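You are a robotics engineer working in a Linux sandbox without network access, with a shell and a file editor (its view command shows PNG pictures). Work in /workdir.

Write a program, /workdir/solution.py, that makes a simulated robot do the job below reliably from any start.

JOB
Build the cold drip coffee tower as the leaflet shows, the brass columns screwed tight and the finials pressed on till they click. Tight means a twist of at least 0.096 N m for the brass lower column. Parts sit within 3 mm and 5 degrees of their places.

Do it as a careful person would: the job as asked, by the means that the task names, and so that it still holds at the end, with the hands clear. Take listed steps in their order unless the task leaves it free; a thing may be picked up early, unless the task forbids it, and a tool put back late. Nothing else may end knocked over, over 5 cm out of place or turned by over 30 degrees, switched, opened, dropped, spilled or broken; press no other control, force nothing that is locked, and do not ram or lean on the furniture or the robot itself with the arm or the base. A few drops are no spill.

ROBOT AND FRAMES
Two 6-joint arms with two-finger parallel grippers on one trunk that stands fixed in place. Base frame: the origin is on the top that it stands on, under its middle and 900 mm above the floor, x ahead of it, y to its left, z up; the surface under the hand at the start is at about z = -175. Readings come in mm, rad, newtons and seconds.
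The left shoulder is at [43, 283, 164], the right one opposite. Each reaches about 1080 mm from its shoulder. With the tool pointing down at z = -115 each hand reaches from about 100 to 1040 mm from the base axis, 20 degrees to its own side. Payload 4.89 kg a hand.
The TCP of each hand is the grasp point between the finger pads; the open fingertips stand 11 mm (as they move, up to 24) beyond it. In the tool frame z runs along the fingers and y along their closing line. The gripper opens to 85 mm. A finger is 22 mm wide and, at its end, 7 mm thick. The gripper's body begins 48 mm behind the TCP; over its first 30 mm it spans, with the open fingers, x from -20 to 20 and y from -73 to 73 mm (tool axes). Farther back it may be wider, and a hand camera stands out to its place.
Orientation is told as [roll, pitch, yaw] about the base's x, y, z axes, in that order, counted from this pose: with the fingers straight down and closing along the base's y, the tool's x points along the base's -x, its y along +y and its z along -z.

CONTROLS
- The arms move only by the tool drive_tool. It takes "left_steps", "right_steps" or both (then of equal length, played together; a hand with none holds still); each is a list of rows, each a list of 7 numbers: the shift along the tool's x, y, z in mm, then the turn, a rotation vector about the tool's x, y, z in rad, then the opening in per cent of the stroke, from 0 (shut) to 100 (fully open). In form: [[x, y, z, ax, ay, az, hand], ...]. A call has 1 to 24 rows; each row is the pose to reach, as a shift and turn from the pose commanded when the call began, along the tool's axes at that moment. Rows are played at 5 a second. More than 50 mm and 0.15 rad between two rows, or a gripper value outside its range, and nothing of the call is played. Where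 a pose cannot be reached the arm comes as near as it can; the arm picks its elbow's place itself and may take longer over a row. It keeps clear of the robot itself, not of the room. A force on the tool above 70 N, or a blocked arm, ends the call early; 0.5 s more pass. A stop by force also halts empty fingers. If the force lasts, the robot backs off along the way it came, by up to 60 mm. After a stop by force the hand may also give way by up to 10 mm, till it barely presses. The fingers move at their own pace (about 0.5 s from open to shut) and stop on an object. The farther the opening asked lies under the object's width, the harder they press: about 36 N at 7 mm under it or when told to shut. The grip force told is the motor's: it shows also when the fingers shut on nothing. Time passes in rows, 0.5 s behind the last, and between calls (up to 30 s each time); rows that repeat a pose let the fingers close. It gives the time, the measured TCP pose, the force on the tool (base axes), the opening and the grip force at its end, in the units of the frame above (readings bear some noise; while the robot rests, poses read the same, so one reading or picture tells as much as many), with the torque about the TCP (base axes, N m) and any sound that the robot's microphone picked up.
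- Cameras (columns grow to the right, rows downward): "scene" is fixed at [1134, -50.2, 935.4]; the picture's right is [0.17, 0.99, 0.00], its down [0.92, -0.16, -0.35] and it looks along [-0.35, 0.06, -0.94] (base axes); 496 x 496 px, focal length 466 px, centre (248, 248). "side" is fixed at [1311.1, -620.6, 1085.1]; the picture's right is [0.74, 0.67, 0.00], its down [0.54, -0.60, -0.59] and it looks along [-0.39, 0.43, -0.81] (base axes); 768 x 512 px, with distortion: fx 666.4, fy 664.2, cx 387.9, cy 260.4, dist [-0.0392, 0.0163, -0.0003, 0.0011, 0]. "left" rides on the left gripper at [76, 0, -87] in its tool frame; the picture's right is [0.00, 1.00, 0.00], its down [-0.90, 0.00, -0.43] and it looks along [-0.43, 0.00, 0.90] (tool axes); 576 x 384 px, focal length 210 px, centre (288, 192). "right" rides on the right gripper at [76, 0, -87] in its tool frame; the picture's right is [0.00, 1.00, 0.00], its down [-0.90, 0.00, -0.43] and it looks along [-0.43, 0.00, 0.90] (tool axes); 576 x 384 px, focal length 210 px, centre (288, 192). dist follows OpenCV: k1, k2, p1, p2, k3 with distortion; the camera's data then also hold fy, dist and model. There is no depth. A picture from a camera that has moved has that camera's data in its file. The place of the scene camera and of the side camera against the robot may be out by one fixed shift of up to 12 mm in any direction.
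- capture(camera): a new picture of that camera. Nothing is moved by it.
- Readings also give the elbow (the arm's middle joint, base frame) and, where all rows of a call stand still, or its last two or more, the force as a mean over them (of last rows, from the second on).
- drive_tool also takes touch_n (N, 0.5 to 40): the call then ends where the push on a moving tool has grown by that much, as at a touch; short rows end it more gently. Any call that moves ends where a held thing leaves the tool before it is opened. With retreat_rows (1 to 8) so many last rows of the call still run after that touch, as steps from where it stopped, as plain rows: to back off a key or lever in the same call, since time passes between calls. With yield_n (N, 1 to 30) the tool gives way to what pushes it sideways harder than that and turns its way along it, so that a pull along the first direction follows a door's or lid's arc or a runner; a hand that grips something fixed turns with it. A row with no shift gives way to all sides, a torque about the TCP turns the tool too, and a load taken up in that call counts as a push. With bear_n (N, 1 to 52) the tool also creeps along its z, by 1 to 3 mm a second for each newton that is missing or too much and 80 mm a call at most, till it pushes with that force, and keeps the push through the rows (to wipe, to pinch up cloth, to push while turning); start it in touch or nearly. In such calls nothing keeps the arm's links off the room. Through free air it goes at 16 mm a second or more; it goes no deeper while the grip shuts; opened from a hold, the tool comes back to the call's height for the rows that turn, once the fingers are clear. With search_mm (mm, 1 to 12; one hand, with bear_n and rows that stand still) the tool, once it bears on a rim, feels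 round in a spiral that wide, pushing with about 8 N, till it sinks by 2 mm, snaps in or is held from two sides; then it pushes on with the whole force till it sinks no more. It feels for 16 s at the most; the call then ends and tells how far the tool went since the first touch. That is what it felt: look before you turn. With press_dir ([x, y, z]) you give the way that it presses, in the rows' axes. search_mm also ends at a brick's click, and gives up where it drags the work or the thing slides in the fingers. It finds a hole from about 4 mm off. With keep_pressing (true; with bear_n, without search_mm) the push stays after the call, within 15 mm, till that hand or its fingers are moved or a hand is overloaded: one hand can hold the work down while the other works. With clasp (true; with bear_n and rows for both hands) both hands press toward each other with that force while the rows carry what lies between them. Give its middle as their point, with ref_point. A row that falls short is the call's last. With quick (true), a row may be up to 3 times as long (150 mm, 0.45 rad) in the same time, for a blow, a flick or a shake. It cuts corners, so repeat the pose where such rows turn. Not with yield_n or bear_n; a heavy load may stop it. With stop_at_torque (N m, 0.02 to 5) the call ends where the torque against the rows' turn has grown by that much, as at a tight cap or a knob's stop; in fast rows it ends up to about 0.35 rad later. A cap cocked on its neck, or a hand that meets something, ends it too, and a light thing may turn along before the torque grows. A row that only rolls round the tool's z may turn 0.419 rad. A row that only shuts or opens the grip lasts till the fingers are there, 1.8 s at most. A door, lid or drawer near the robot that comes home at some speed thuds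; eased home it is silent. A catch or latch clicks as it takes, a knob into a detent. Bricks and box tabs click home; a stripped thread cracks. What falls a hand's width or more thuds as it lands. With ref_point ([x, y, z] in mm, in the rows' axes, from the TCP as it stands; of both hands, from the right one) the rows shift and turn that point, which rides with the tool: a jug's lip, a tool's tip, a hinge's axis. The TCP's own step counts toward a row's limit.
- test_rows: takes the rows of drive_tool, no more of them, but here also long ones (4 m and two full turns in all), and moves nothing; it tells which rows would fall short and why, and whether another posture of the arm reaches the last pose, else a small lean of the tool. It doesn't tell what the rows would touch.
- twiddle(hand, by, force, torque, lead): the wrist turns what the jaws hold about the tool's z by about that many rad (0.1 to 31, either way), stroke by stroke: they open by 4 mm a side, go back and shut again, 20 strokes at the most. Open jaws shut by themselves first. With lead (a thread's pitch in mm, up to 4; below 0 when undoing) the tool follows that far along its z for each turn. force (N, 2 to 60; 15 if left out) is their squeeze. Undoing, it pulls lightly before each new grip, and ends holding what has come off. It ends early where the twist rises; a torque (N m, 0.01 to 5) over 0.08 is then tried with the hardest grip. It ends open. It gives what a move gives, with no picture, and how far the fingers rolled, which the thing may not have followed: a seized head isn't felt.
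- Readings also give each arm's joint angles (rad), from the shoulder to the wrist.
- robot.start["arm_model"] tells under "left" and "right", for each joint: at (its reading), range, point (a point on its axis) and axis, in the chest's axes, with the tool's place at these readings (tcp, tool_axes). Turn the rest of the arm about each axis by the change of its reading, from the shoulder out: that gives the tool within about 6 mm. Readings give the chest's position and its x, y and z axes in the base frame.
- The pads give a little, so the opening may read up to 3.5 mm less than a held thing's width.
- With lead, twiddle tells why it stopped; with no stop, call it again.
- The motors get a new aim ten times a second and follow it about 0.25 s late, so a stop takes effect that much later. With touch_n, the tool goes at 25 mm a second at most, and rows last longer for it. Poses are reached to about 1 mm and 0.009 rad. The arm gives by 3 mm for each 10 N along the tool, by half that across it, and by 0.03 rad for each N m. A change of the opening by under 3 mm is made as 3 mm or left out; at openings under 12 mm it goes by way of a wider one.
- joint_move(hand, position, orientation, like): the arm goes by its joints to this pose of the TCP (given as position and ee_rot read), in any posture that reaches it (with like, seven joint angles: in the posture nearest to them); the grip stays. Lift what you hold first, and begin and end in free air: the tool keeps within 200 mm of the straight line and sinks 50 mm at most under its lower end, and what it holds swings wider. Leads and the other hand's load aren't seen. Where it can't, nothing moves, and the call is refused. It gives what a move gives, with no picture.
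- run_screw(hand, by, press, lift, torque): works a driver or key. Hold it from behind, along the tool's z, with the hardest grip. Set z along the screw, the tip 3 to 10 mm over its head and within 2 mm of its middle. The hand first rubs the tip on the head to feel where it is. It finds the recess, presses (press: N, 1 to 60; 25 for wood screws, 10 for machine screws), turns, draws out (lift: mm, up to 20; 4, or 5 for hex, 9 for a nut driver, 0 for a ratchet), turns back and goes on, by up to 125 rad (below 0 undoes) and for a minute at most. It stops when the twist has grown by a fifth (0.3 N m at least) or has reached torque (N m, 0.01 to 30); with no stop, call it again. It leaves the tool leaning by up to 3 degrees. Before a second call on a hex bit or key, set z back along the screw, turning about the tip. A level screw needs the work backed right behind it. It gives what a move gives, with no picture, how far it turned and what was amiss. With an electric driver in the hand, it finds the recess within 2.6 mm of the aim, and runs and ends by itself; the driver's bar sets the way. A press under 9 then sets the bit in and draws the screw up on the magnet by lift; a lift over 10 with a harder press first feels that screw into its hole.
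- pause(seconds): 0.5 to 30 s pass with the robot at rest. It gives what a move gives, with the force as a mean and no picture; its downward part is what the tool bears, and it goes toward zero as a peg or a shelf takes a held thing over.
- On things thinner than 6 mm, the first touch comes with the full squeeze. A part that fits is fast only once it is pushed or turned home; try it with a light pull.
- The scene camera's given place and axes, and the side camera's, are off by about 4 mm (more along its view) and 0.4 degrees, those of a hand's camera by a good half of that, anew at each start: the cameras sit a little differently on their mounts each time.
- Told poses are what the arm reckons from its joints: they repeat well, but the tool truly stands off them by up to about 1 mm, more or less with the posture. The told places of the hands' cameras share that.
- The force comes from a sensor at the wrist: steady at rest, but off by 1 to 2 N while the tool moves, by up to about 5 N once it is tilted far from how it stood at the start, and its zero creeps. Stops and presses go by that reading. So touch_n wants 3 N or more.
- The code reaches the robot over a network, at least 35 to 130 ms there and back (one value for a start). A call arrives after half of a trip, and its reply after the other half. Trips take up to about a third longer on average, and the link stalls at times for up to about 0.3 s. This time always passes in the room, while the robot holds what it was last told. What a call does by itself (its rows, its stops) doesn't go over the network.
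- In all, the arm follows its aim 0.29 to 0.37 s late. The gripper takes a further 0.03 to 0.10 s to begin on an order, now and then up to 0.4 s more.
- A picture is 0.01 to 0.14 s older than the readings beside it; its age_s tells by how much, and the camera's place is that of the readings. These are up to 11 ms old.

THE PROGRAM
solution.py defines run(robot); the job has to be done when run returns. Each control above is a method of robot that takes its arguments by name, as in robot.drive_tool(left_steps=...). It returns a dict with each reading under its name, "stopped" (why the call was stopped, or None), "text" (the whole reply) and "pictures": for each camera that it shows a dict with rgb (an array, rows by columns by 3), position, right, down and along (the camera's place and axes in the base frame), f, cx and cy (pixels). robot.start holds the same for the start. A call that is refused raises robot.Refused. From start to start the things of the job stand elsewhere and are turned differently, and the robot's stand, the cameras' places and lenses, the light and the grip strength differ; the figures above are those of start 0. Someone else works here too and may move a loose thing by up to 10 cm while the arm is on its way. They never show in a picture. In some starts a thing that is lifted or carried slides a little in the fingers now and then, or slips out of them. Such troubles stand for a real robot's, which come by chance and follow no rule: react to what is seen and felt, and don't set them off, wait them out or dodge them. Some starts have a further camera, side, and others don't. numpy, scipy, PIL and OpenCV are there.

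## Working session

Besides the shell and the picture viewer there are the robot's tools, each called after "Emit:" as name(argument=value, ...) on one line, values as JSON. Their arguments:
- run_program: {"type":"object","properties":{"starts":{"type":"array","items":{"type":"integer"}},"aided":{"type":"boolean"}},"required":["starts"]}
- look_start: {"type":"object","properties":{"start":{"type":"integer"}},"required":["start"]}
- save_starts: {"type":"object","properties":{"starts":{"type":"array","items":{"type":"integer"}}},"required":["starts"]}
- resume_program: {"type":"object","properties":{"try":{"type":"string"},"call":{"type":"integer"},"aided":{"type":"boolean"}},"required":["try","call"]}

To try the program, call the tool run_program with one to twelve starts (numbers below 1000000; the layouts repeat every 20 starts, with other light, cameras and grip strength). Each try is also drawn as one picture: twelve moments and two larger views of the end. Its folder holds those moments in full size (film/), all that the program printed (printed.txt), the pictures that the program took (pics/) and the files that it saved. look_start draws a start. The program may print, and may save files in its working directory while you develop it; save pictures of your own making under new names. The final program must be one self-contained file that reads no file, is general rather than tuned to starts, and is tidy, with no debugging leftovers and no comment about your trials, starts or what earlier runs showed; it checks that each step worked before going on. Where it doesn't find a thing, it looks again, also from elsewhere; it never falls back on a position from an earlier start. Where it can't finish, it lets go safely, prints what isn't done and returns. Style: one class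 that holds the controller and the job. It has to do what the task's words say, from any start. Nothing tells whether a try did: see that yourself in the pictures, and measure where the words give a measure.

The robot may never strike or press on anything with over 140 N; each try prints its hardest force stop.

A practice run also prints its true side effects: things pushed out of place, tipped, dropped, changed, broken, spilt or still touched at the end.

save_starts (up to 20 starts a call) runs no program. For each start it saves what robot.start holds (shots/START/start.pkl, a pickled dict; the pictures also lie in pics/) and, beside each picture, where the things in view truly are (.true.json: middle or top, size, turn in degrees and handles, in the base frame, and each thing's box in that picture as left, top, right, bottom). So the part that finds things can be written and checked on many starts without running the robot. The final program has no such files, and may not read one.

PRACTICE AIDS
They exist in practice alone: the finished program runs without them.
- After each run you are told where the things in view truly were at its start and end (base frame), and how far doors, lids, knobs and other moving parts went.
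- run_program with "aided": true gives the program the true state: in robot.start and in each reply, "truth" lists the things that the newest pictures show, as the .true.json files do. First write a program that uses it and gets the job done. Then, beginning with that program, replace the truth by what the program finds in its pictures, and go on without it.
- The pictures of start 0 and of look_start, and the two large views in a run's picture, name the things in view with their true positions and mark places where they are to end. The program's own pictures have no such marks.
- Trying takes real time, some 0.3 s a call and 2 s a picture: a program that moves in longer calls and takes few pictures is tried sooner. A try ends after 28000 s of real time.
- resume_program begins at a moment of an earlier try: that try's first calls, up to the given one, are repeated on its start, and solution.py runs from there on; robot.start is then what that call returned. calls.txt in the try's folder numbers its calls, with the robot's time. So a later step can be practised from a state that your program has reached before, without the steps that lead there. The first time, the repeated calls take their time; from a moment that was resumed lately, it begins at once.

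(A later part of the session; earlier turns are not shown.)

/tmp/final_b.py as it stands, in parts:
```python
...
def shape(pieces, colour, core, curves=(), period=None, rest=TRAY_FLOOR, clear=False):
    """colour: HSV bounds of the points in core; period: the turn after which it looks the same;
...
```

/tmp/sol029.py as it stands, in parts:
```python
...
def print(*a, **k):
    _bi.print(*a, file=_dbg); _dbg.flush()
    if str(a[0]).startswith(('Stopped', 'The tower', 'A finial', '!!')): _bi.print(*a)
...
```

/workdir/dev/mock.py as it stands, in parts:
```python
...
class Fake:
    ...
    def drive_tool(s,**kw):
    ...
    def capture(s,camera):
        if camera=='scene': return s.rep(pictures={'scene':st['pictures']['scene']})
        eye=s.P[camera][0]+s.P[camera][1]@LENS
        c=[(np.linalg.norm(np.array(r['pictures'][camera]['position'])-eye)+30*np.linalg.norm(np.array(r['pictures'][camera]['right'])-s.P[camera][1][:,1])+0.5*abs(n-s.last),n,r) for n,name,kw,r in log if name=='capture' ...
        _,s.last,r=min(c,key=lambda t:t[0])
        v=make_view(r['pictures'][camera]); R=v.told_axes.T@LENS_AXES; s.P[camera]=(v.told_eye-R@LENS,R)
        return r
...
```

```bash
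cd /workdir && head -5 runs/032_start246/calls.txt; awk 'NR>=235 && NR<=300' runs/032_start246/calls.txt | cut -c1-200; cat dev/devfoot.py; cat dev/sec.sh
```

```text
1 2.4 s drive_tool
2 4.8 s drive_tool
3 4.9 s capture
4 21.6 s drive_tool
5 21.8 s capture
235 685.7 s drive_tool
236 686.8 s drive_tool
237 688.0 s drive_tool
238 690.1 s drive_tool
239 693.7 s drive_tool
240 693.8 s capture
241 700.7 s drive_tool
242 700.8 s capture
243 704.4 s drive_tool
244 704.5 s capture
245 707.8 s drive_tool
246 707.9 s capture
247 711.1 s drive_tool
248 711.3 s capture
249 714.9 s drive_tool
250 715.0 s capture
251 742.1 s drive_tool
252 742.2 s capture
253 748.1 s drive_tool
254 748.2 s capture
255 751.4 s drive_tool
256 751.5 s capture
257 754.9 s drive_tool
258 755.0 s capture
259 758.6 s drive_tool
260 758.7 s capture
261 762.3 s drive_tool
262 762.5 s capture
263 784.6 s drive_tool
264 784.7 s capture
265 794.5 s drive_tool
266 794.6 s capture
267 797.8 s drive_tool
268 797.9 s capture
269 801.2 s drive_tool
270 801.4 s capture
271 804.8 s drive_tool
272 804.9 s capture
273 808.5 s drive_tool
274 808.7 s capture
275 835.8 s drive_tool
276 839.4 s drive_tool
277 839.5 s capture
278 843.1 s drive_tool
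279 843.2 s capture
280 846.8 s drive_tool
281 846.9 s capture
282 850.8 s drive_tool
283 850.9 s capture
284 854.6 s drive_tool
285 854.8 s capture
286 873.8 s drive_tool
287 879.2 s drive_tool
288 879.4 s capture
289 882.7 s drive_tool
290 882.8 s capture
291 886.1 s drive_tool
292 886.2 s capture
293 889.5 s drive_tool
294 889.6 s capture
295 893.0 s drive_tool
296 893.1 s capture
297 918.2 s drive_tool
298 918.3 s capture
299 924.5 s drive_tool
300 929.1 s drive_tool


# ================================================================ development harness
import pickle as _pk, time as _tm, traceback as _tb, sys as _sys, builtins as _bi
_LAY = [[669,-48],[684,-48],[715,-118],[659,-76],[730,-69],[779,-84],[757,-57],[748,-54],[672,-100],[708,-86],[713,-51],[775,-89],[713,-73],[768,-15],[665,1],[700,-113],[669,-132],[770,-23],[758,-55],[769,-95]]
_dbg = None
def print(*a, **k):
    _bi.print(*a, file=_dbg); _dbg.flush()
    if str(a[0]).startswith(('Stopped', 'The tower', 'A finial', '!!')): _bi.print(*a)
class _Proxy:
    def __init__(s, r):
        s._r = r; s.start = r.start; s.Refused = r.Refused; s.n = _N0; s.log = []; s.drop = None; s.b = None
    def raw(s, name, **kw):
        r = getattr(s._r, name)(**kw); s.n += 1
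        s.log.append((s.n, name, kw, r))
        extra = [l for l in r['text'].split('\n') if ('out of reach' in l or not l.startswith(('left', 'right', 'chest', 't:', 'fingers rolled', 'strokes'))) and name != 'capture' and 'changed by as much' not in l]
        if extra: print('      #%d' % s.n, name, [e[:130] for e in extra])
        if name == 'capture':
            print('      pic #%d' % s.n)
            b = s.b; lite = lambda t: (t.kind, t.p, t.R)
            r['_known'] = dict(tower=[lite(t) for t in b.fitted()], keys=list(b.tower), loose=[lite(t) for t in b.loose], held=b.held and lite(b.held), mount=dict(b.mount), table_z=b.table_z)
        return r
    def __getattr__(s, name):
        def call(**kw):
            if name == 'drive_tool' and s.drop is not None:
                key = [k for k in kw if k.endswith('_steps')][0]; rows = kw[key]; k = int(s.drop * (len(rows) - 1)); s.drop = None
                wide = min(100, (s.b.width(key[:-6]) + 10) / .85)
                rows = rows[:k] + [r[:6] + [wide] for r in (rows[k:] + rows[-1:])[:2]]
                s.raw(name, **{key: rows[:24]})
                r = dict(s.raw(name, **{key: [[0] * 7]})); r['stopped'] = 'harness drop'
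                print('!! dropped at', r[key[:-6] + '_position'], 'call', s.n)
                return r
            return s.raw(name, **kw)
        return call
def run(robot):
    global _dbg
    _dbg = open('debug.txt', 'w')
    px = _Proxy(robot); b = px.b = TowerBuilder(px); t0 = _tm.time(); c0 = _tm.process_time()
    base = [t['centre'][:2] for t in robot.start.get('truth', []) if 'base' in t['name']]
    lay = int(np.argmin(np.linalg.norm(np.array(_LAY) - base[0], axis=1))) if base else -1
    scen = dict(_SCEN.get(lay if not _RESUME else 'resume', {})); print('!! layout', lay, scen)
    keep = ('aim', 'opening', 'mount', 'table_z', 'fixtures', 'loose', 'tower', 'fallen', 'held', 'mislaid', 'felt', 'sounds')
    old = {k: getattr(b, k) for k in ('fit', 'attempt', 'carry', 'confirm', 'screw', 'calibrate', 'survey', 'park')}
    def fit(step):
        print('--- step', step.number, step.kind, 'call', px.n, 't', b.state['t'], 'real %.0f cpu %.0f' % (_tm.time() - t0, _tm.process_time() - c0))
        if step.number > scen.get('stop', 99): raise RuntimeError('dev stop')
        b.tries = 0
        old['fit'](step)
        if b.tries > 1: print('!! step', step.number, step.kind, 'took', b.tries, 'attempts')
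    def attempt(step):
        b.tries += 1; b.now = step.number
        _pk.dump({k: vars(b)[k] for k in keep}, open('state%d.pkl' % px.n, 'wb'))
        print(' -- attempt', b.tries, 'call', px.n)
        return old['attempt'](step)
    def carry(hand, step):
        if isinstance(scen.get(step.number), float): px.drop = scen.pop(step.number)
        return old['carry'](hand, step)
    def confirm(hand, step, seat):
        k = step.number; old['confirm'](hand, step, seat)
        if isinstance(scen.get(k), tuple) and k in b.tower:
            d = np.array(scen.pop(k)); item = b.tower[k]; g = b.best_grasp(hand, item)
            if b.take(hand, item, g):
                p, R = b.aim[hand]; b.drive(hand, [(p + 10 * UP, R), (p + 10 * UP + d, R)], pace=5); b.let_go(hand, seat); b.rise(hand, p[2] + 80)
                print('!! misplaced', [(t['centre'], t['tilt']) for t in b.state.get('truth', []) if 'spreader' in t['name']])
        if scen.get(k) == 'unconfirm' and k in b.tower:
            scen.pop(k); del b.tower[k]
    def screw(hand, gap):
        k = b.now; ok = old['screw'](hand, gap)
        if scen.get(k) == 'torque':
            b.grip(hand, 0); r = px.raw('pause', seconds=1); print('!! torque0', r[hand + '_ft_torque'], r[hand + '_ee_rot'])
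            sign = -1
            for i in range(12):
                p, R = b.aim[hand]; b.drive(hand, [(p, R @ turn([0, 0, sign * 0.012]))], hold=2)
                print('!! torque', i, b.state[hand + '_ft_torque'], b.state[hand + '_ee_rot'])
        if scen.get(k) == 'unscrew':
            scen.pop(k); b.unscrew(hand); return False
        return ok
    b.fit, b.attempt, b.carry, b.confirm, b.screw = fit, attempt, carry, confirm, screw
    try:
        if _RESUME:
            vars(b).update(_pk.load(open(_RESUME, 'rb')))
            for t in b.things(): t.shape = SHAPES[t.kind]
            step = b.to_do()[0]; b.tries = 0
            for _ in range(10):
                if step.number not in b.tower: b.attempt(step)
            if step.number not in b.tower: raise RuntimeError('resume failed')
            for _ in range(25):
                if b.to_do(): b.fit(b.to_do()[0])
            for h in SIDE: b.park(h)
        else:
            b.build()
    except Exception:
        print('!!', _tb.format_exc())
    print('!! end call', px.n, 'sim %.0f real %.0f cpu %.0f' % (b.state['t'], _tm.time() - t0, _tm.process_time() - c0))
    _pk.dump((robot.start, px.log), open('log.pkl', 'wb'))
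#!/bin/bash
# sec.sh RUN STEP [maxlines]
awk "/^--- step $2 /{f=1;print;next} /^--- step/{f=0} f" /workdir/runs/$1/debug.txt | grep -v '^      pic\|     press' | sed 's/stopped in row//; s/(right hand)//; s/(left hand)//; s/\.0,/,/g; s/\.0\]/]/g; s/  */ /g' | cut -c1-170 | head -${3:-30}
```

```bash
cd /workdir && ls runs/032_start246/pics | grep png | sed -n 40,75p | tr '\n' ' '; echo; awk 'NR>=185 && NR<=242' runs/032_start246/calls.txt | tr '\n' ';'; echo; ls runs/032_start246/film; cat /tmp/sub.py; ls dev
```

```text
164_left.png 167_left.png 175_left.png 177_left.png 181_left.png 184_left.png 191_left.png 195_right.png 199_right.png 202_right.png 210_right.png 212_right.png 216_right.png 219_right.png 226_right.png 228_right.png 233_right.png 236_right.png 243_right.png 245_right.png 247_right.png 249_right.png 251_right.png 253_right.png 256_right.png 260_right.png 270_right.png 273_right.png 275_right.png 277_right.png 279_right.png 281_right.png 284_right.png 286_right.png 288_right.png 290_right.png 
185 587.0 s drive_tool;186 589.4 s drive_tool;187 590.5 s drive_tool;188 590.6 s capture;189 591.8 s drive_tool;190 595.8 s drive_tool;191 596.0 s capture;192 597.1 s drive_tool;193 599.3 s drive_tool;194 601.5 s drive_tool;195 602.6 s drive_tool;196 603.8 s drive_tool;197 604.9 s drive_tool;198 605.2 s capture;199 607.7 s drive_tool;200 607.9 s capture;201 608.9 s drive_tool;202 612.8 s drive_tool;203 614.0 s drive_tool;204 614.1 s capture;205 615.3 s drive_tool;206 618.7 s drive_tool;207 618.8 s capture;208 620.0 s drive_tool;209 623.1 s drive_tool;210 625.9 s drive_tool;211 627.1 s drive_tool;212 629.0 s drive_tool;213 630.8 s drive_tool;214 630.9 s capture;215 632.9 s drive_tool;216 633.0 s capture;217 635.1 s drive_tool;218 635.2 s capture;219 637.6 s drive_tool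;220 637.7 s capture;221 639.7 s drive_tool;222 639.8 s capture;223 642.1 s drive_tool;224 642.2 s capture;225 663.8 s drive_tool;226 663.9 s capture;227 664.9 s drive_tool;228 669.1 s drive_tool;229 670.9 s drive_tool;230 671.0 s capture;231 672.2 s drive_tool;232 673.2 s drive_tool;233 680.2 s drive_tool;234 683.3 s drive_tool;235 685.7 s drive_tool;236 686.8 s drive_tool;237 688.0 s drive_tool;238 690.1 s drive_tool;239 693.7 s drive_tool;240 693.8 s capture;241 700.7 s drive_tool;242 700.8 s capture;
00_0s.png
01_34s.png
02_84s.png
03_111s.png
04_311s.png
05_447s.png
06_614s.png
07_785s.png
08_1116s.png
09_1383s.png
10_1816s.png
11_1920s.png
def sub(path, pairs):
    s=open('/workdir/dev/'+path).read()
    for a,b in pairs:
        assert s.count(a)==1,(a,s.count(a))
        s=s.replace(a,b)
    open('/workdir/dev/'+path,'w').write(s)
base.pkl
devfoot.py
dims.py
dims2.py
dims3.py
mk.sh
mock.py
off.py
p1_old.txt
p1_shapes.py
p1_shapes_v013.txt
p1_v010.txt
p1_v012.txt
p1_v014.txt
p1_v017.txt
p2_v010.txt
p2_v012.txt
p2_v014.txt
p2_v017.txt
p2_vision.py
p2_vision_v013.txt
p3_old.txt
p3_robot.py
p3_robot_v013.txt
p3_v010.txt
p3_v012.txt
p3_v014.txt
p3_v017.txt
scen.txt
sec.sh
t2.py
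t3.py
t4.py
t5.py
t_cal.py
t_cal2.py
t_cent.py
t_detect.py
t_held.py
t_tray.py
t_tray2.py
```

```bash
cd /workdir && cat dev/p1_shapes.py
```

```text
"""Builds the cold drip coffee tower, step by step as its leaflet shows.

Parts are found by fitting their known outlines to the hand cameras' pictures. Lengths are in
mm, angles in rad; a pose is a position p and a rotation matrix R in the robot's base frame.
"""
from functools import lru_cache
from itertools import islice, product
from types import SimpleNamespace as Record

import cv2
import numpy as np
from scipy.optimize import least_squares
from scipy.spatial.distance import cdist
from scipy.spatial.transform import Rotation

UP = np.array([0.0, 0.0, 1.0])
TOOL_DOWN = np.diag([-1.0, 1.0, -1.0])
TABLE_Z = -175.0
TRAY_FLOOR = 4.0
TRAY_SIZE = np.array([303.0, 264.0, 13.4])
LEAFLET_CORNERS = np.array([(0, -212, 0), (0, 212, 0), (-152, 212, 265), (-152, -212, 265)], float)
COLUMN_CIRCLE = 60.0
THIRD = 2 * np.pi / 3
RAY_STEPS = np.linspace(0, 1, 40)


# ---------------------------------------------------------------- geometry

def turn(rotvec):
    return Rotation.from_rotvec(rotvec).as_matrix()


def spin(angle):
    return turn(angle * UP)


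def unit(vector):
    return vector / (np.linalg.norm(vector, axis=-1, keepdims=True) + 1e-9)


def bearing(vector):
    return np.arctan2(vector[1], vector[0])


def heading(R):
    return bearing(R[:, 0])


def tilt(R):
    return np.arccos(np.clip(R[2, 2], -1, 1))


def angle_between(R, other):
    return Rotation.from_matrix(R.T @ other).magnitude()


def leaning(azimuth, angle):
    """The turn that leans the upright by the angle toward the azimuth."""
    return spin(azimuth) @ turn([0, angle, 0])


def at_height(p, z):
    return np.array([p[0], p[1], z])


def level_distance(a, b):
    return np.hypot(a[0] - b[0], a[1] - b[1])


def wrap(angle, period=2 * np.pi):
    return (angle + period / 2) % period - period / 2


def radial(angle):
    return np.stack([np.cos(angle), np.sin(angle), np.zeros_like(angle)], axis=-1)


def arc(centre, r, start=0.0, end=2 * np.pi):
    """Points and tangents of a level arc."""
    n = int(np.clip(r * (end - start) / 2.5, 10, 56))
    angles = start + (end - start) * (np.arange(n) + 0.5) / n
    return np.asarray(centre) + r * radial(angles), radial(angles + np.pi / 2)


def line(a, b):
    """Points and tangents of a straight edge."""
    a, b = np.asarray(a, float), np.asarray(b, float)
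    length = np.linalg.norm(b - a)
    n = max(3, int(length / 3))
    return a + (b - a) * (np.arange(n)[:, None] + 0.5) / n, np.tile((b - a) / length, (n, 1))


def ring(r, z, n=10):
    return r * radial(np.arange(n) * 2 * np.pi / n) + z * UP


def stack(*heights):
    return np.outer(heights, UP)


def rectangle(length, width, z, corner=0.0):
    """The four sides of a level rectangle, each cut short at its corners."""
    x, y = length / 2, width / 2
    return [edge for s in (-1, 1) for edge in (line((s * x, corner - y, z), (s * x, y - corner, z)),
                                               line((corner - x, s * y, z), (x - corner, s * y, z)))]


def grid(*axes):
    return np.stack(np.meshgrid(*axes, indexing="ij"), axis=-1).reshape(-1, len(axes))


def span(reach, step):
    return step * np.arange(-round(reach / step), round(reach / step) + 1)


# ---------------------------------------------------------------- the parts

def lathe(section, rims=(), at=(0, 0, 0), sides=True):
    """A turned solid: its (radius, height) section and the corners of it that show as rims."""
    section = np.array(section, float)
    radius, top = section.max(axis=0)
    solid = np.zeros((int(4 * top) + 8, int(8 * radius) + 16), np.uint8)
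    middle = solid.shape[1] // 2
    for side in (-1, 1):
        cv2.fillPoly(solid, [np.int32(np.round(section * [4 * side, 4] + [middle, 4]))], 1)
    solid = cv2.erode(solid, np.ones((5, 5), np.uint8))[:, middle:]
    walls = [(a, b) for a, b in zip(section, section[1:]) if sides and b[1] > a[1] + 4]
    levels = [level for a, b in zip(section, section[1:])
              for level in np.linspace(a, b, int(np.linalg.norm(b - a) / 5) + 2)[1:]]
    return Record(section=section, rims=section[list(rims)], walls=walls, solid=solid > 0,
                  skin=np.vstack([ring(r, z, 8 + int(r)) for r, z in levels]) + at,
                  at=np.array(at, float), radius=radius, top=top)


def resting_tilts(piece):
    """The tilts at which a turned solid can lie on a flat top, and the one at which it tips over."""
    rows, radii = np.nonzero(piece.solid)
    r, z = (piece.section - [0, np.average(rows, weights=radii + 0.5) / 4 - 1]).T
    tilts = np.radians(np.arange(181))
    lift = (np.outer(np.sin(tilts), r) - np.outer(np.cos(tilts), z)).max(axis=1)
    lowest = [k for k in range(181) if lift[k] == lift[max(k - 8, 0):k + 9].min()]
    return tilts[lowest], tilts[np.argmax(np.diff(lift) < 0)]


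def shape(pieces, colour, core, curves=(), period=None, rest=TRAY_FLOOR, clear=False):
    """colour: HSV bounds of the points in core; period: the turn after which it looks the same;
    rest: how high over the table its underside waits; clear: what lies behind it shows through."""
    body = pieces[0]
    widest = body.section[body.section[:, 0] > body.radius - 0.5, 1]
    tilts, tipping = resting_tilts(body)
    return Record(pieces=pieces, colour=colour, core=np.array(core, float), curves=list(curves),
                  period=period, rest=rest, clear=clear, tilts=[0.0] if period else list(tilts),
                  tipping=tipping, waist=widest.mean(), skin=np.vstack([s.skin for s in pieces]),
                  height=max(s.at[2] + s.top for s in pieces),
                  radius=max(np.hypot(*s.at[:2]) + s.radius for s in pieces))


def edges_only(curves):
    return Record(pieces=[], curves=curves, period=2 * np.pi, height=0.0)


def column_places():
    return COLUMN_CIRCLE * radial(THIRD * np.arange(3))


def column(shoulder, top, colour):
    section = [(0, 0), (8.8, 0), (8.8, shoulder), (4.7, shoulder), (4.7, top - 2), (3, top), (0, top)]
    return shape([lathe(section, (1, 2, 4))], colour, stack(*np.linspace(5, top - 8, 14)))


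def base_shape():
    plate = lathe([(0, 0), (82, 0), (82, 18), (80, 20), (0, 20)], sides=False)
    collar = lathe([(30.3, 0), (36, 0), (36, 6), (32.3, 6)], (0, 1, 2, 3), (0, 0, 20))
    studs = [lathe([(0, 0), (3, 0), (3, 11), (2, 12), (0, 12)], (1, 2), at + 20 * UP)
             for at in column_places()]
    label = [(points - [60, 0, 0], tangents) for points, tangents in rectangle(13.2, 50.2, 20.3)]
    return shape([plate, collar] + studs, ((26, 68), (0.08, 0.6), (0.5, 1)), ring(34.2, 26, 16),
                 label, 2 * np.pi, 0.0)


def shelf_shape():
    pieces = [lathe([(18.7, 0), (41, 0), (41, 8), (18.7, 8)], (3,), sides=False)]
    curves = []
    for k, at in enumerate(column_places()):
        angle, out, side = k * THIRD, at / COLUMN_CIRCLE, 13.4 * radial(k * THIRD + np.pi / 2)
        pieces.append(lathe([(5.4, 0), (13.4, 0), (13.4, 8), (5.4, 8)], (3,), at, False))
        pieces.append(lathe([(0, 0), (10, 0), (10, 8), (0, 8)], (), 44 * out, False))
        curves += [arc(at + 8 * UP, 13.4, angle - 1.5, angle + 1.5),
                   arc(8 * UP, 41, angle + 0.37, angle + THIRD - 0.37)]
        curves += [line(40 * out + s * side + 8 * UP, at + s * side + 8 * UP) for s in (-1, 1)]
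    return shape(pieces, WALNUT, ring(30, 8, 12), curves, THIRD, TRAY_FLOOR + 12)


WALNUT = ((14, 34), (0.26, 0.62), (0.15, 0.85))
BRASS = ((33, 68), (0.38, 1), (0.2, 1))
SHAPES = {
    "base": base_shape(),
    "shelf": shelf_shape(),
    "tray": edges_only([edge for d in (-3, 3) for edge in rectangle(*TRAY_SIZE + [d, d, 0], 18)]),
    "leaflet": edges_only(list(map(line, LEAFLET_CORNERS, np.roll(LEAFLET_CORNERS, 1, axis=0)))),
    "brass column": column(95, 116, BRASS),
    "black column": column(80, 97, ((-180, 360), (0, 0.42), (0, 0.55))),
    "finial": shape(
        [lathe([(0, 13), (5, 13), (5.7, 0), (9.3, 0), (9.3, 15.7), (4.9, 20.3), (0, 20.3)], (2, 3, 4, 5))],
        ((33, 68), (0.33, 1), (0.2, 1)), np.vstack([ring(6, 5, 5), ring(6, 14, 5)])),
    "carafe": shape(
        [lathe([(0, 0), (29.5, 0), (29.5, 37), (21, 55), (21, 65), (17.5, 65), (17.5, 55), (0, 55)],
               (1, 4, 5))],
        ((-180, 360), (0, 0.3), (0.42, 1)), np.vstack([ring(19, 65), ring(12, 50, 5)]), clear=True),
    "funnel": shape(
        [lathe([(0, 0), (15, 0), (16, 8), (23.5, 8), (23.5, 20), (20.4, 20), (5, 3), (0, 3)],
               (1, 3, 4, 5))],
        ((212, 232), (0.48, 1), (0.15, 1)), np.vstack([ring(19, 18), ring(11, 12, 5)])),
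    "cup": shape(
        [lathe([(0, 0), (17, 0), (17, 13.5), (26.6, 13.5), (27, 59), (24, 59), (24, 17.5), (0, 17.5)],
               (1, 3, 4, 5))],
        ((16, 38), (0.45, 1), (0.25, 1)), np.vstack([ring(16, 22), ring(16, 42)]), clear=True),
    "chamber": shape(
        [lathe([(0, 0), (17, 0), (17, 13.5), (29.5, 13.5), (29.5, 70), (26.5, 70), (26.5, 17.5),
                (0, 17.5)], (1, 3, 4, 5))],
        ((198, 216), (0.26, 0.64), (0.3, 1)), np.vstack([ring(18, 22), ring(18, 50)]), clear=True),
    "valve": shape(
        [lathe([(0, 0), (11, 0), (11, 11), (5.8, 11), (5.8, 42), (4.8, 43), (0, 43)], (1, 2, 4))],
        ((-15, 12), (0.4, 1), (0.2, 1)), np.vstack([ring(7, 7, 6), stack(16, 24, 32, 39)])),
    "filter": shape(
        [lathe([(0, 0), (21.5, 0), (23, 1.5), (23, 5), (6, 5), (6, 31), (5, 32), (0, 32)],
               (2, 3, 5))],
        ((-180, 360), (0, 0.16), (0.63, 1)), ring(16, 5, 12)),
    "spreader": shape(
        [lathe([(0, 0), (23, 0), (23, 6), (27, 6), (27, 9), (7, 9), (7, 22), (6, 23), (0, 23)],
               (1, 3, 4, 5, 6))],
        ((-180, 360), (0, 0.2), (0.3, 1)), np.vstack([ring(25, 8.5, 16), ring(15, 9, 4)])),
    "lid": shape(
        [lathe([(0, 0), (25.5, 0), (25.5, 6), (29.5, 6), (29.5, 11), (9, 11), (9, 24), (7.5, 25.5),
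                (0, 25.5)], (1, 3, 4, 5, 6))],
        WALNUT, np.vstack([ring(24, 11), ring(13, 11, 5)])),
}
TRAY_COLOURS = {"right": ((62, 140), (0.12, 0.55), (0.3, 1)),
                "left": ((150, 260), (0.03, 0.3), (0.25, 0.9))}


def thing(kind, p, R=None):
    return Record(kind=kind, shape=SHAPES[kind], p=np.array(p, float),
                  R=np.eye(3) if R is None else R, examined=False)


def moved(item, shift, R=None, about=None):
    """A copy of the thing, turned by R about a point (its own origin if none), then shifted."""
    R = np.eye(3) if R is None else R
    about = item.p if about is None else about
    return Record(**{**vars(item), "p": about + R @ (item.p - about) + shift, "R": R @ item.R})


def skin_of(item):
    return item.p + item.shape.skin @ item.R.T


def top_of(item):
    return skin_of(item)[:, 2].max()


def bottom_of(item):
    return skin_of(item)[:, 2].min()


def middle_of(item):
    return item.p + item.shape.height / 2 * item.R[:, 2]


def resting(kind, R, place):
    """A thing in the attitude R, its middle over the place and its lowest point level with it."""
    item = thing(kind, np.zeros(3), R)
    return moved(item, place - at_height(middle_of(item), bottom_of(item)))


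def without(items, item):
    return [other for other in items if other is not item]


def pixels(image, uv):
    cols = np.clip(np.rint(uv[..., 0]), 0, image.shape[1] - 1).astype(int)
    rows = np.clip(np.rint(uv[..., 1]), 0, image.shape[0] - 1).astype(int)
    return image[rows, cols]


def behind(points, eye, piece):
    """Which of the points, given in the frame of the piece's part, it hides from the eye."""
    start, ray = points - piece.at, unit(eye - points)
    to_middle, reach = piece.top / 2 * UP - start, np.hypot(piece.radius, piece.top / 2)
    closest = (to_middle * ray).sum(axis=1, keepdims=True)
    hit = np.linalg.norm(to_middle - closest * ray, axis=1) < reach
    if hit.any():
        first, last = (np.maximum(closest[hit] + way, 0.7) for way in (-reach, reach))
        path = start[hit, None] + (first + (last - first) * RAY_STEPS)[..., None] * ray[hit, None]
        cells = np.stack([np.hypot(path[..., 0], path[..., 1]), path[..., 2] + 1], axis=-1)
        hit[hit] = pixels(piece.solid, 4 * cells).any(axis=1)
    return hit


def unhidden(points, eye, items):
    seen = np.ones(len(points), bool)
    for item in items:
        local, local_eye = (points - item.p) @ item.R, (eye - item.p) @ item.R
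        for piece in item.shape.pieces:
            seen &= ~behind(local, local_eye, piece)
    return seen


def outline(item, eye, others=()):
    """Points and tangents of the thing's edges that can be seen from the eye, one to a pixel."""
    curves = list(item.shape.curves)
    for piece in item.shape.pieces:
        curves += [arc(piece.at + z * UP, r) for r, z in piece.rims]
        x, y, z = (eye - item.p) @ item.R - piece.at
        for (r0, z0), (r1, z1) in piece.walls:
            cos = (r0 + (z - z0) * (r1 - r0) / (z1 - z0)) / max(np.hypot(x, y), 1e-6)
            for side in (-1, 1) if abs(cos) < 1 else ():
                out = radial(np.arctan2(y, x) + side * np.arccos(cos))
                curves.append(line(piece.at + r0 * out + z0 * UP, piece.at + r1 * out + z1 * UP))
    points = np.vstack([c[0] for c in curves]) @ item.R.T + item.p
    tangents = np.vstack([c[1] for c in curves]) @ item.R.T
    seen = np.flatnonzero(unhidden(points, eye, [item, *others]))
    cells = np.rint(150 * unit(points[seen] - eye)) @ [1, 400, 160000]
    seen = seen[np.unique(cells, return_index=True)[1]]
    return points[seen], tangents[seen]


def merged(items, eye):
    """One rigid thing made of all the edges of the items that can be seen from the eye."""
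    origin = items[0].p
    edges = [outline(item, eye, without(items, item)) for item in items]
    form = edges_only([(points - origin, tangents) for points, tangents in edges])
    return Record(shape=form, p=origin, R=np.eye(3))


# ---------------------------------------------------------------- the hand and its room

SIDE = {"left": 1, "right": -1}
OTHER = {"left": "right", "right": "left"}
STROKE = 85.0
ARM_AXIS = np.array([60.0, 420.0, 164.0])
ARM_REACH = 808.0
LENS = np.array([75.7, 0.0, -87.4])
LENS_AXES = np.array([[0, 1, 0], [-0.90264, 0, -0.43039], [-0.43039, 0, 0.90264]])
LENS_BOX = ((54, -22, -110), (100, 22, -66))


def tool_down(yaw, pitch=0.0):
    return leaning(yaw, pitch) @ TOOL_DOWN


def yaw_of(R):
    return heading(R @ TOOL_DOWN)


def finger_reach(opening):
    """How far the fingertips stand beyond the TCP at this opening."""
    return 24.2 - 57.15 + np.sqrt(57.15 ** 2 - (opening / 2 - 6) ** 2)


def finger_boxes(opening):
    """Boxes (low corner, high corner) in the tool's frame that hold the fingers and the palm."""
    tip, half = finger_reach(opening), opening / 2
    boxes = [((-20, -73, -100), (20, 73, -48))]
    for low, high in (((-11.5, half, tip - 40), (11.5, half + 7, tip)),
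                      ((-7.5, half, tip - 40), (7.5, half + 14, tip - 5)),
                      ((-19.5, min(half, 8), -60), (19.5, half + 14, tip - 38)),
                      ((-14, half, -60), (14, half + 40, tip - 43))):
        boxes += [(low, high), ((low[0], -high[1], low[2]), (high[0], -low[1], high[2]))]
    return np.array(boxes, float)


@lru_cache
def gripper_balls(opening):
    """Balls (x, y, z, radius) in the tool's frame that make up the gripper and its camera."""
    balls = [grid([0], [0], np.arange(-110, -240, -20), [42])]
    for low, high in np.concatenate([finger_boxes(opening), [LENS_BOX]]):
        box = grid(*[np.linspace(a, b, int((b - a) / 5) + 2) for a, b in zip(low, high)], [0])
        balls.append(box[((box[:, :3] == low) | (box[:, :3] == high)).any(axis=1)])
    return np.vstack(balls)


def wrist_joints(hand, p, R):
    """The middles of the wrist's three joints, from the tool's end on, and the shoulder."""
    side, last = SIDE[hand], p - 242 * R[:, 2]
    axis = ARM_AXIS * [1, side, 1]
    across = radial(bearing(last - axis) + side * np.arcsin(134 / level_distance(last, axis)) + np.pi / 2)
    middle = last + 100 * unit(np.cross(across, R[:, 2]))
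    return last, middle, middle + 127 * side * across, axis - 134 * side * across


def within_reach(hand, p, R, spare=6.0):
    """Whether the arm is long enough for the pose and its last joint can turn that far."""
    last, middle, _, shoulder = wrist_joints(hand, p, R)
    rolled = np.arccos(np.clip(unit(middle - last) @ R[:, 0], -1, 1))
    return np.linalg.norm(middle - shoulder) < ARM_REACH - spare and rolled < 2.8 and abs(yaw_of(R)) < 2.7


def reaching(hand, place, spare):
    """This hand if it reaches the place with so much to spare or is the nearer, else the other."""
    return hand if place[1] * SIDE[hand] > 0 or within_reach(hand, place, TOOL_DOWN, spare) else OTHER[hand]


def drawn_in(hand, p, R):
    """The pose, drawn level toward the shoulder where the arm is too short for it."""
    _, middle, _, shoulder = wrist_joints(hand, p, R)
    excess = level_distance(middle, shoulder) - np.sqrt(ARM_REACH ** 2 - (middle - shoulder)[2] ** 2)
    return p - max(excess, 0) * unit(at_height(middle - shoulder, 0)), R


def in_steps(start, stops, pace):
    """Poses along straight lines from the start through the stops, each a row from the last."""
    path = []
    for (p0, R0), (p, R) in zip([start, *stops], stops):
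        swing = Rotation.from_matrix(R0.T @ R).as_rotvec()
        n = int(np.ceil(max(1, np.linalg.norm(p - p0) / pace, np.linalg.norm(swing) / 0.145) - 1e-6))
        path += [(p0 + (p - p0) * k / n, R0 @ turn(swing * k / n)) for k in range(1, n + 1)]
    return path


def hand_balls(hand, p, R, opening):
    """Balls (x, y, z, radius) that make up the gripper and the wrist at a pose."""
    balls = gripper_balls(opening).copy()
    balls[:, :3] = balls[:, :3] @ R.T + p
    last, middle, first, _ = wrist_joints(hand, p, R)
    wrist = np.vstack([np.linspace(last, middle, 3), np.linspace(middle, first, 4)])
    return np.vstack([balls, np.column_stack([wrist, np.full(len(wrist), 58.0)])])


def balls_of(item):
    return np.insert(skin_of(item), 3, 0.0, axis=1)


def posts_of(items):
    """Upright posts (x, y, radius, top) that hold the things."""
    posts = [np.zeros((0, 4))]
    for item in items:
        if tilt(item.R) > 0.1:
            posts.append(np.insert(skin_of(item), 2, 1.0, axis=1))
            continue
        for piece in item.shape.pieces:
            r, z = piece.section[piece.section[:, 0] > 0].T
            posts.append(np.insert(item.p + (piece.at + stack(*z)) @ item.R.T, 2, r, axis=1))
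    return np.vstack(posts)


def clearance(balls, posts, enough=12.0):
    """The least gap between balls and posts, up to enough. A gap in height counts fourfold."""
    gap, lowest = enough, balls[:, 2] - balls[:, 3]
    for band in np.array_split(posts[np.argsort(posts[:, 3])], 8):
        low = lowest < band[:, 3].max(initial=-np.inf) + enough / 4
        aside = cdist(balls[low, :2], band[:, :2]) - band[:, 2] - balls[low, 3:]
        gap = np.maximum(aside, 4 * (lowest[low, None] - band[:, 3])).min(initial=gap)
    return gap


def height_near(posts, place, reach):
    """The highest top of the posts within reach of a place."""
    return posts[cdist(posts[:, :2], [place[:2]])[:, 0] < posts[:, 2] + reach, 3].max(initial=TABLE_Z)


def posts_at(item, posts):
    """Posts that are given in a thing's frame, in the base frame."""
    return np.insert(posts[:, [0, 1, 3]] @ item.R.T + item.p, 2, posts[:, 2], axis=1)


PARKED = np.array([620.0, 600.0, 130.0])                                # of the left hand
PARKED_POSTS = grid([220, 420, 620], PARKED[1:2], [150], [600])
BENCH_POSTS = grid([100], span(700, 100), [140], [0])
LEAFLET_POSTS = np.vstack([grid([-152 * k], span(210, 21), [15], [265 * min(k, 1) + 15])
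                           for k in np.arange(9) / 7])
TRAY_POSTS = np.vstack([np.insert(points, 2, 3.5, axis=1) for points, _ in rectangle(*TRAY_SIZE)]
                       + [grid(span(120, 30), span(105, 35), [25], [TRAY_FLOOR])])
BASKET_POSTS = grid(span(240, 60), [-235, -295, -355], [45], [120])     # from the right tray's middle


def option(p, R, width, opening, cost, then=()):
    """A pose for the hand, which needs room there open and shut, and at the poses that follow."""
    return Record(p=p, R=R, width=width, opening=opening, cost=cost,
                  stances=[(p, R, width), (p, R, opening), *then])


def roomiest(hand, options, posts, roomy=10.0):
    """The option that gives the hand most room between the posts at the least cost."""
    best, best_merit = None, -np.inf
    for pose in sorted(options, key=lambda pose: pose.cost):
        if roomy - pose.cost > best_merit and all(within_reach(hand, p, R) for p, R, _ in pose.stances):
            pose.room = min(clearance(hand_balls(hand, *stance), posts, roomy) for stance in pose.stances)
            merit = pose.room + 8 * min(pose.room - 2, 0) - pose.cost
            if merit > best_merit:
                best, best_merit = pose, merit
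    if best is None:
        raise RuntimeError(f"a part lies beyond the reach of the {hand} hand")
    return best
```

```bash
cd /workdir && cat > /tmp/mont.py <<'E'
import sys,glob,os,cv2,numpy as np
run,a,b,out=sys.argv[1],int(sys.argv[2]),int(sys.argv[3]),sys.argv[4]
fs=[f for f in sorted(glob.glob(f'/workdir/runs/{run}/pics/*.png')) if a<=int(os.path.basename(f).split('_')[0])<=b]
ims=[]
for f in fs:
    im=cv2.imread(f)
    if im.shape[:2]!=(384,576): continue
    im=im[40:384,108:468].copy()
    cv2.putText(im,os.path.basename(f)[:-4],(4,16),0,0.55,(0,255,255),2)
    ims.append(im)
n=4
while len(ims)%n: ims.append(np.zeros_like(ims[0]))
cv2.imwrite(out,np.vstack([np.hstack(ims[i:i+n]) for i in range(0,len(ims),n)]))
print(len(fs))
E
python /tmp/mont.py 032_start246 190 250 /tmp/m246.png; ls runs/032_start245/pics | grep png | sed -n 62,100p | tr '\n' ' '
```

```text
16
237_right.png 240_right.png 247_right.png 249_right.png 254_right.png 257_right.png 271_right.png 273_right.png 278_right.png 281_right.png 288_right.png 291_left.png 295_left.png 303_right.png 305_right.png 307_right.png 309_right.png 311_right.png 315_left.png 317_left.png 320_left.png 322_left.png 324_left.png 326_left.png 328_left.png 330_left.png 332_left.png 334_left.png 336_left.png 339_left.png 341_left.png 343_left.png 345_left.png 347_left.png 350_right.png 354_left.png 356_left.png 358_left.png 360_left.png 
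```

View /tmp/m246.png

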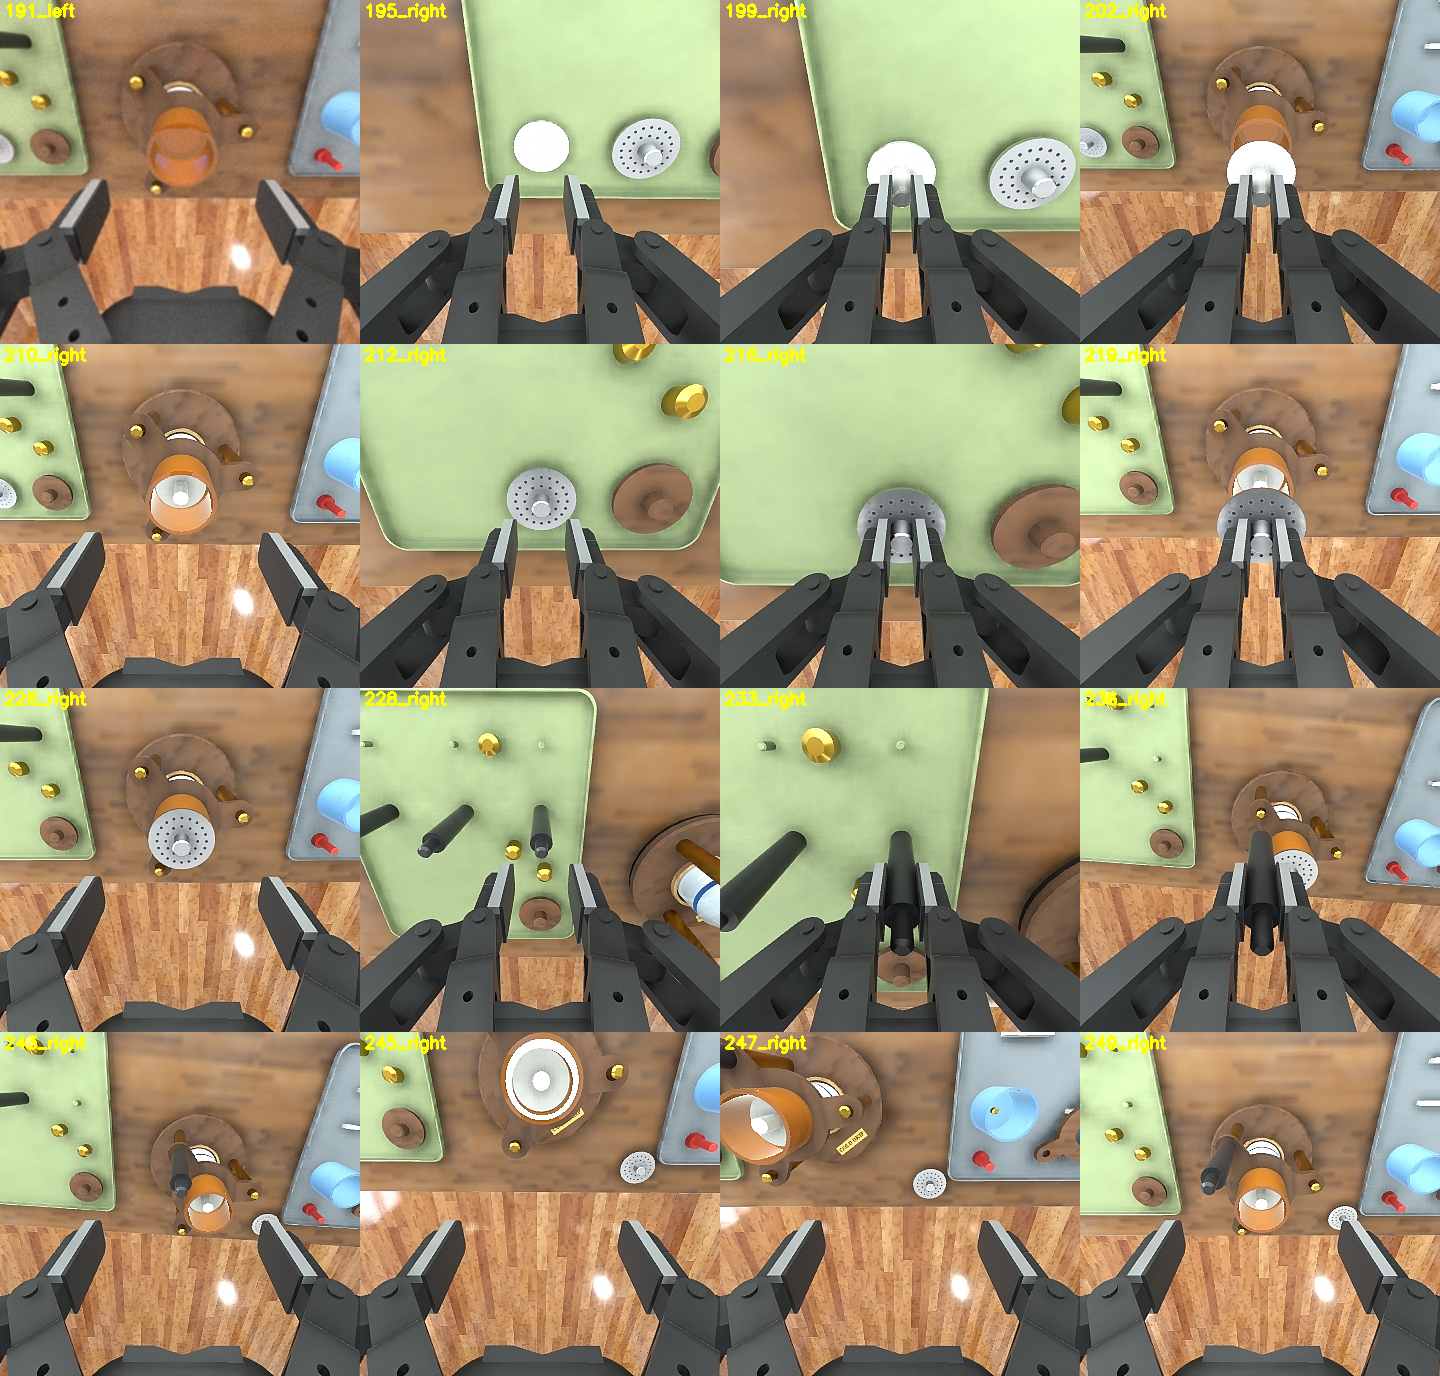

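```bash
cd /workdir && python /tmp/mont.py 032_start246 250 282 /tmp/m246.png; python /tmp/mont.py 032_start245 288 322 /tmp/m245.png; for f in 253 256 260 270; do cat runs/032_start246/pics/${f}_right.json | tr -d ' \n' | cut -c1-300; echo; done
```

```text
10
12
{"position":[758.9,-71.6,152.3],"right":[0.0047,1.0,-0.0019],"down":[0.999,-0.0045,0.0439],"along":[0.0439,-0.0021,-0.999],"f":209.6,"cx":288.0,"cy":192.0,"age_s":0.045}

{"position":[731.7,-75.0,188.5],"right":[-0.5683,0.8229,-0.0006],"down":[0.8228,0.5683,-0.0064],"along":[-0.0049,-0.0041,-1.0],"f":209.6,"cx":288.0,"cy":192.0,"age_s":0.047}

{"position":[733.7,-74.7,108.3],"right":[-0.5679,0.8231,0.003],"down":[0.8231,0.5679,0.0019],"along":[-0.0001,0.0035,-1.0],"f":209.6,"cx":288.0,"cy":192.0,"age_s":0.039}

{"position":[499.4,-62.3,165.6],"right":[-0.0002,1.0,0.0013],"down":[0.9027,-0.0005,0.4303],"along":[0.4303,0.0012,-0.9027],"f":209.6,"cx":288.0,"cy":192.0,"age_s":0.05}
```

View /tmp/m246.png

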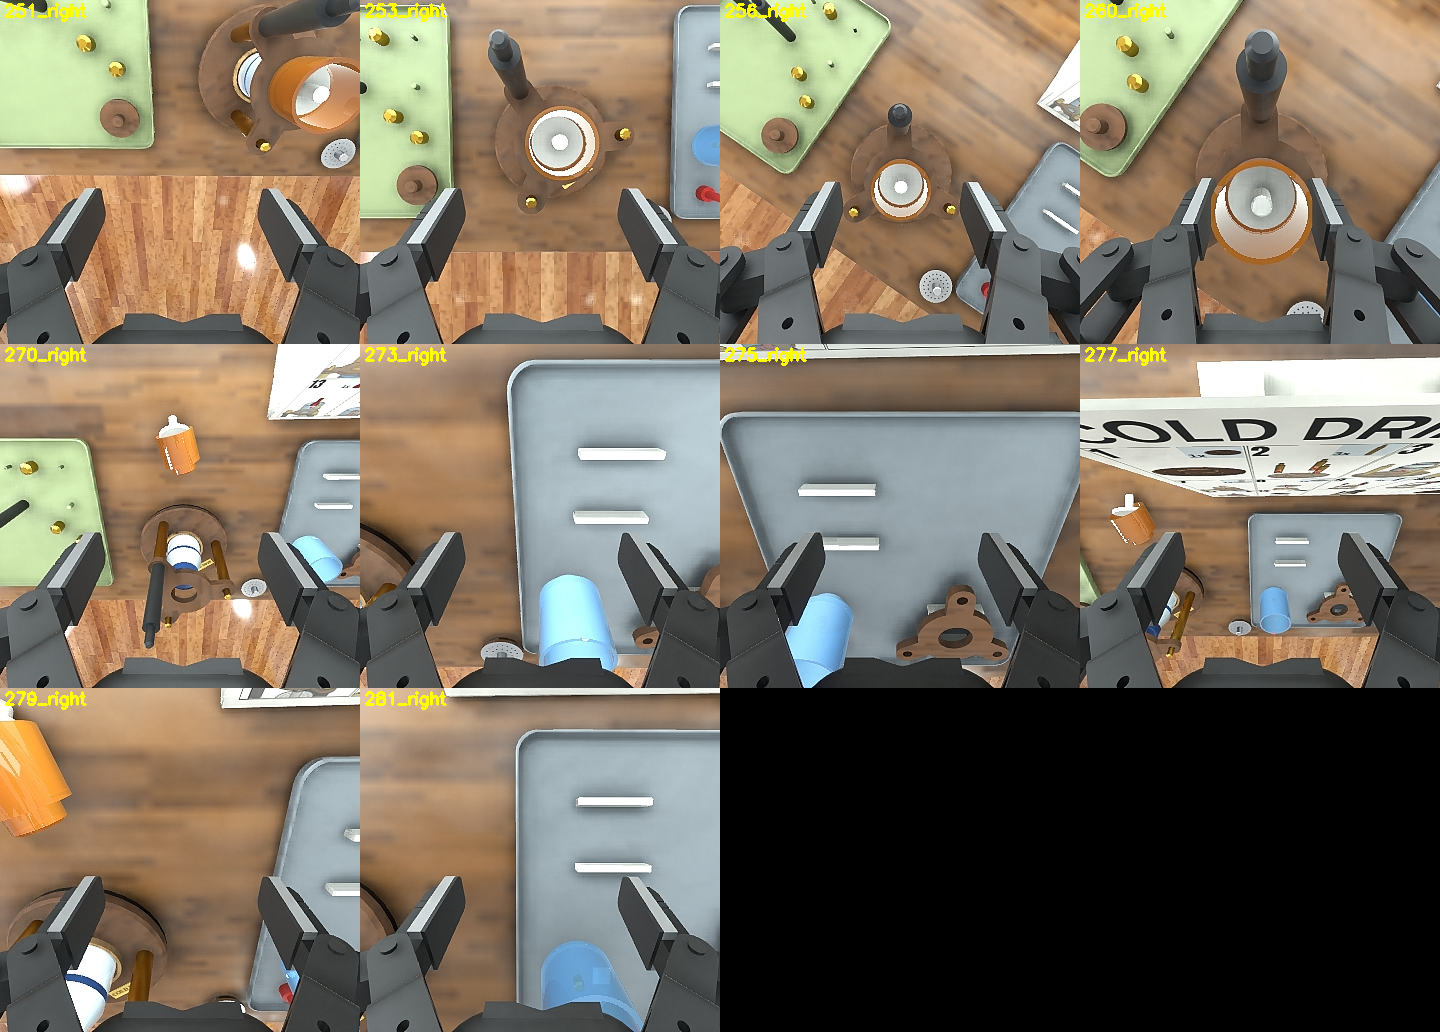

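View /tmp/m245.png

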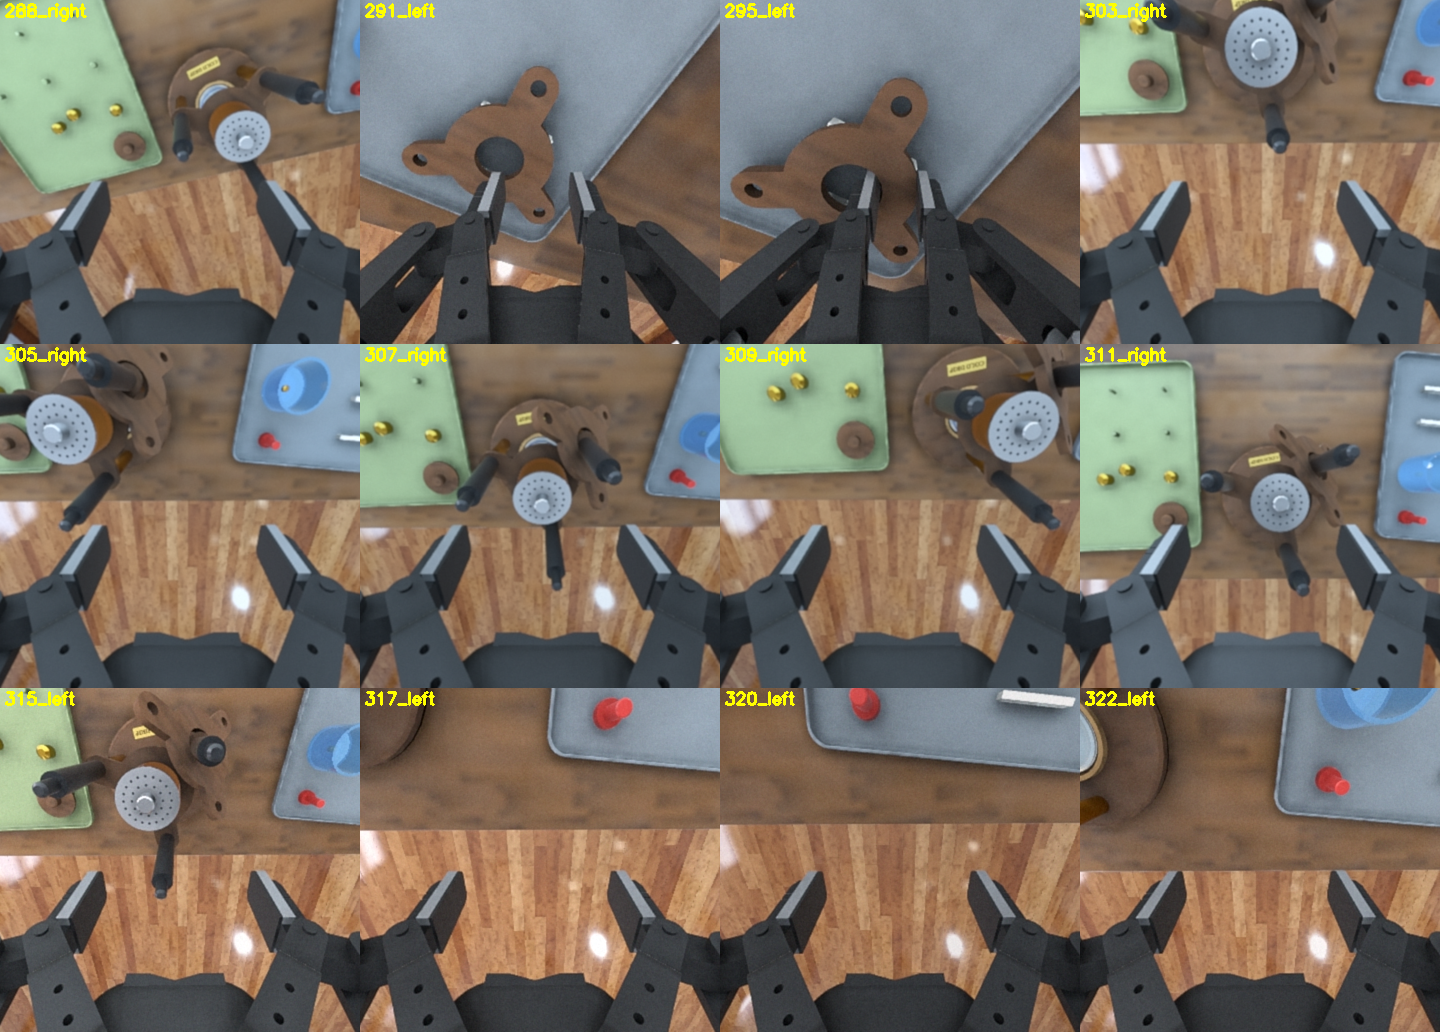

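```bash
cd /workdir && cat > solution.py <<'E'
import numpy as np
def show(tag, r):
    print(tag, 't', r['t'], r['right_position'], r['right_wrist_force'], r['right_gripper_width'], r.get('heard'), r.get('stopped'))
    for t in r.get('truth', []):
        if any(k in t['name'] for k in ('spreader', 'cup', 'filter', 'black', 'shelf', 'finial')):
            print('    ', t['name'], t.get('centre'), t.get('tilt'))
def run(robot):
    show('start', robot.start)
    print(robot.start['text'])
    show('cap', robot.capture(camera='right'))
    show('scene', robot.capture(camera='scene'))
    r = robot.drive_tool(right_steps=[[0,0,0,0,0,0,27.6/.85]]); show('open', r)
    show('cap', robot.capture(camera='right'))
    r = robot.drive_tool(right_steps=[[0,0,-10*k,0,0,0,27.6/.85] for k in range(1,7)]); show('rise', r)
    show('cap', robot.capture(camera='right'))
    r = robot.drive_tool(right_steps=[[0,0,-25,0,0,0,100]]*2); show('rise2', r)
    show('cap', robot.capture(camera='right'))
E
```

```text
(no output)
```

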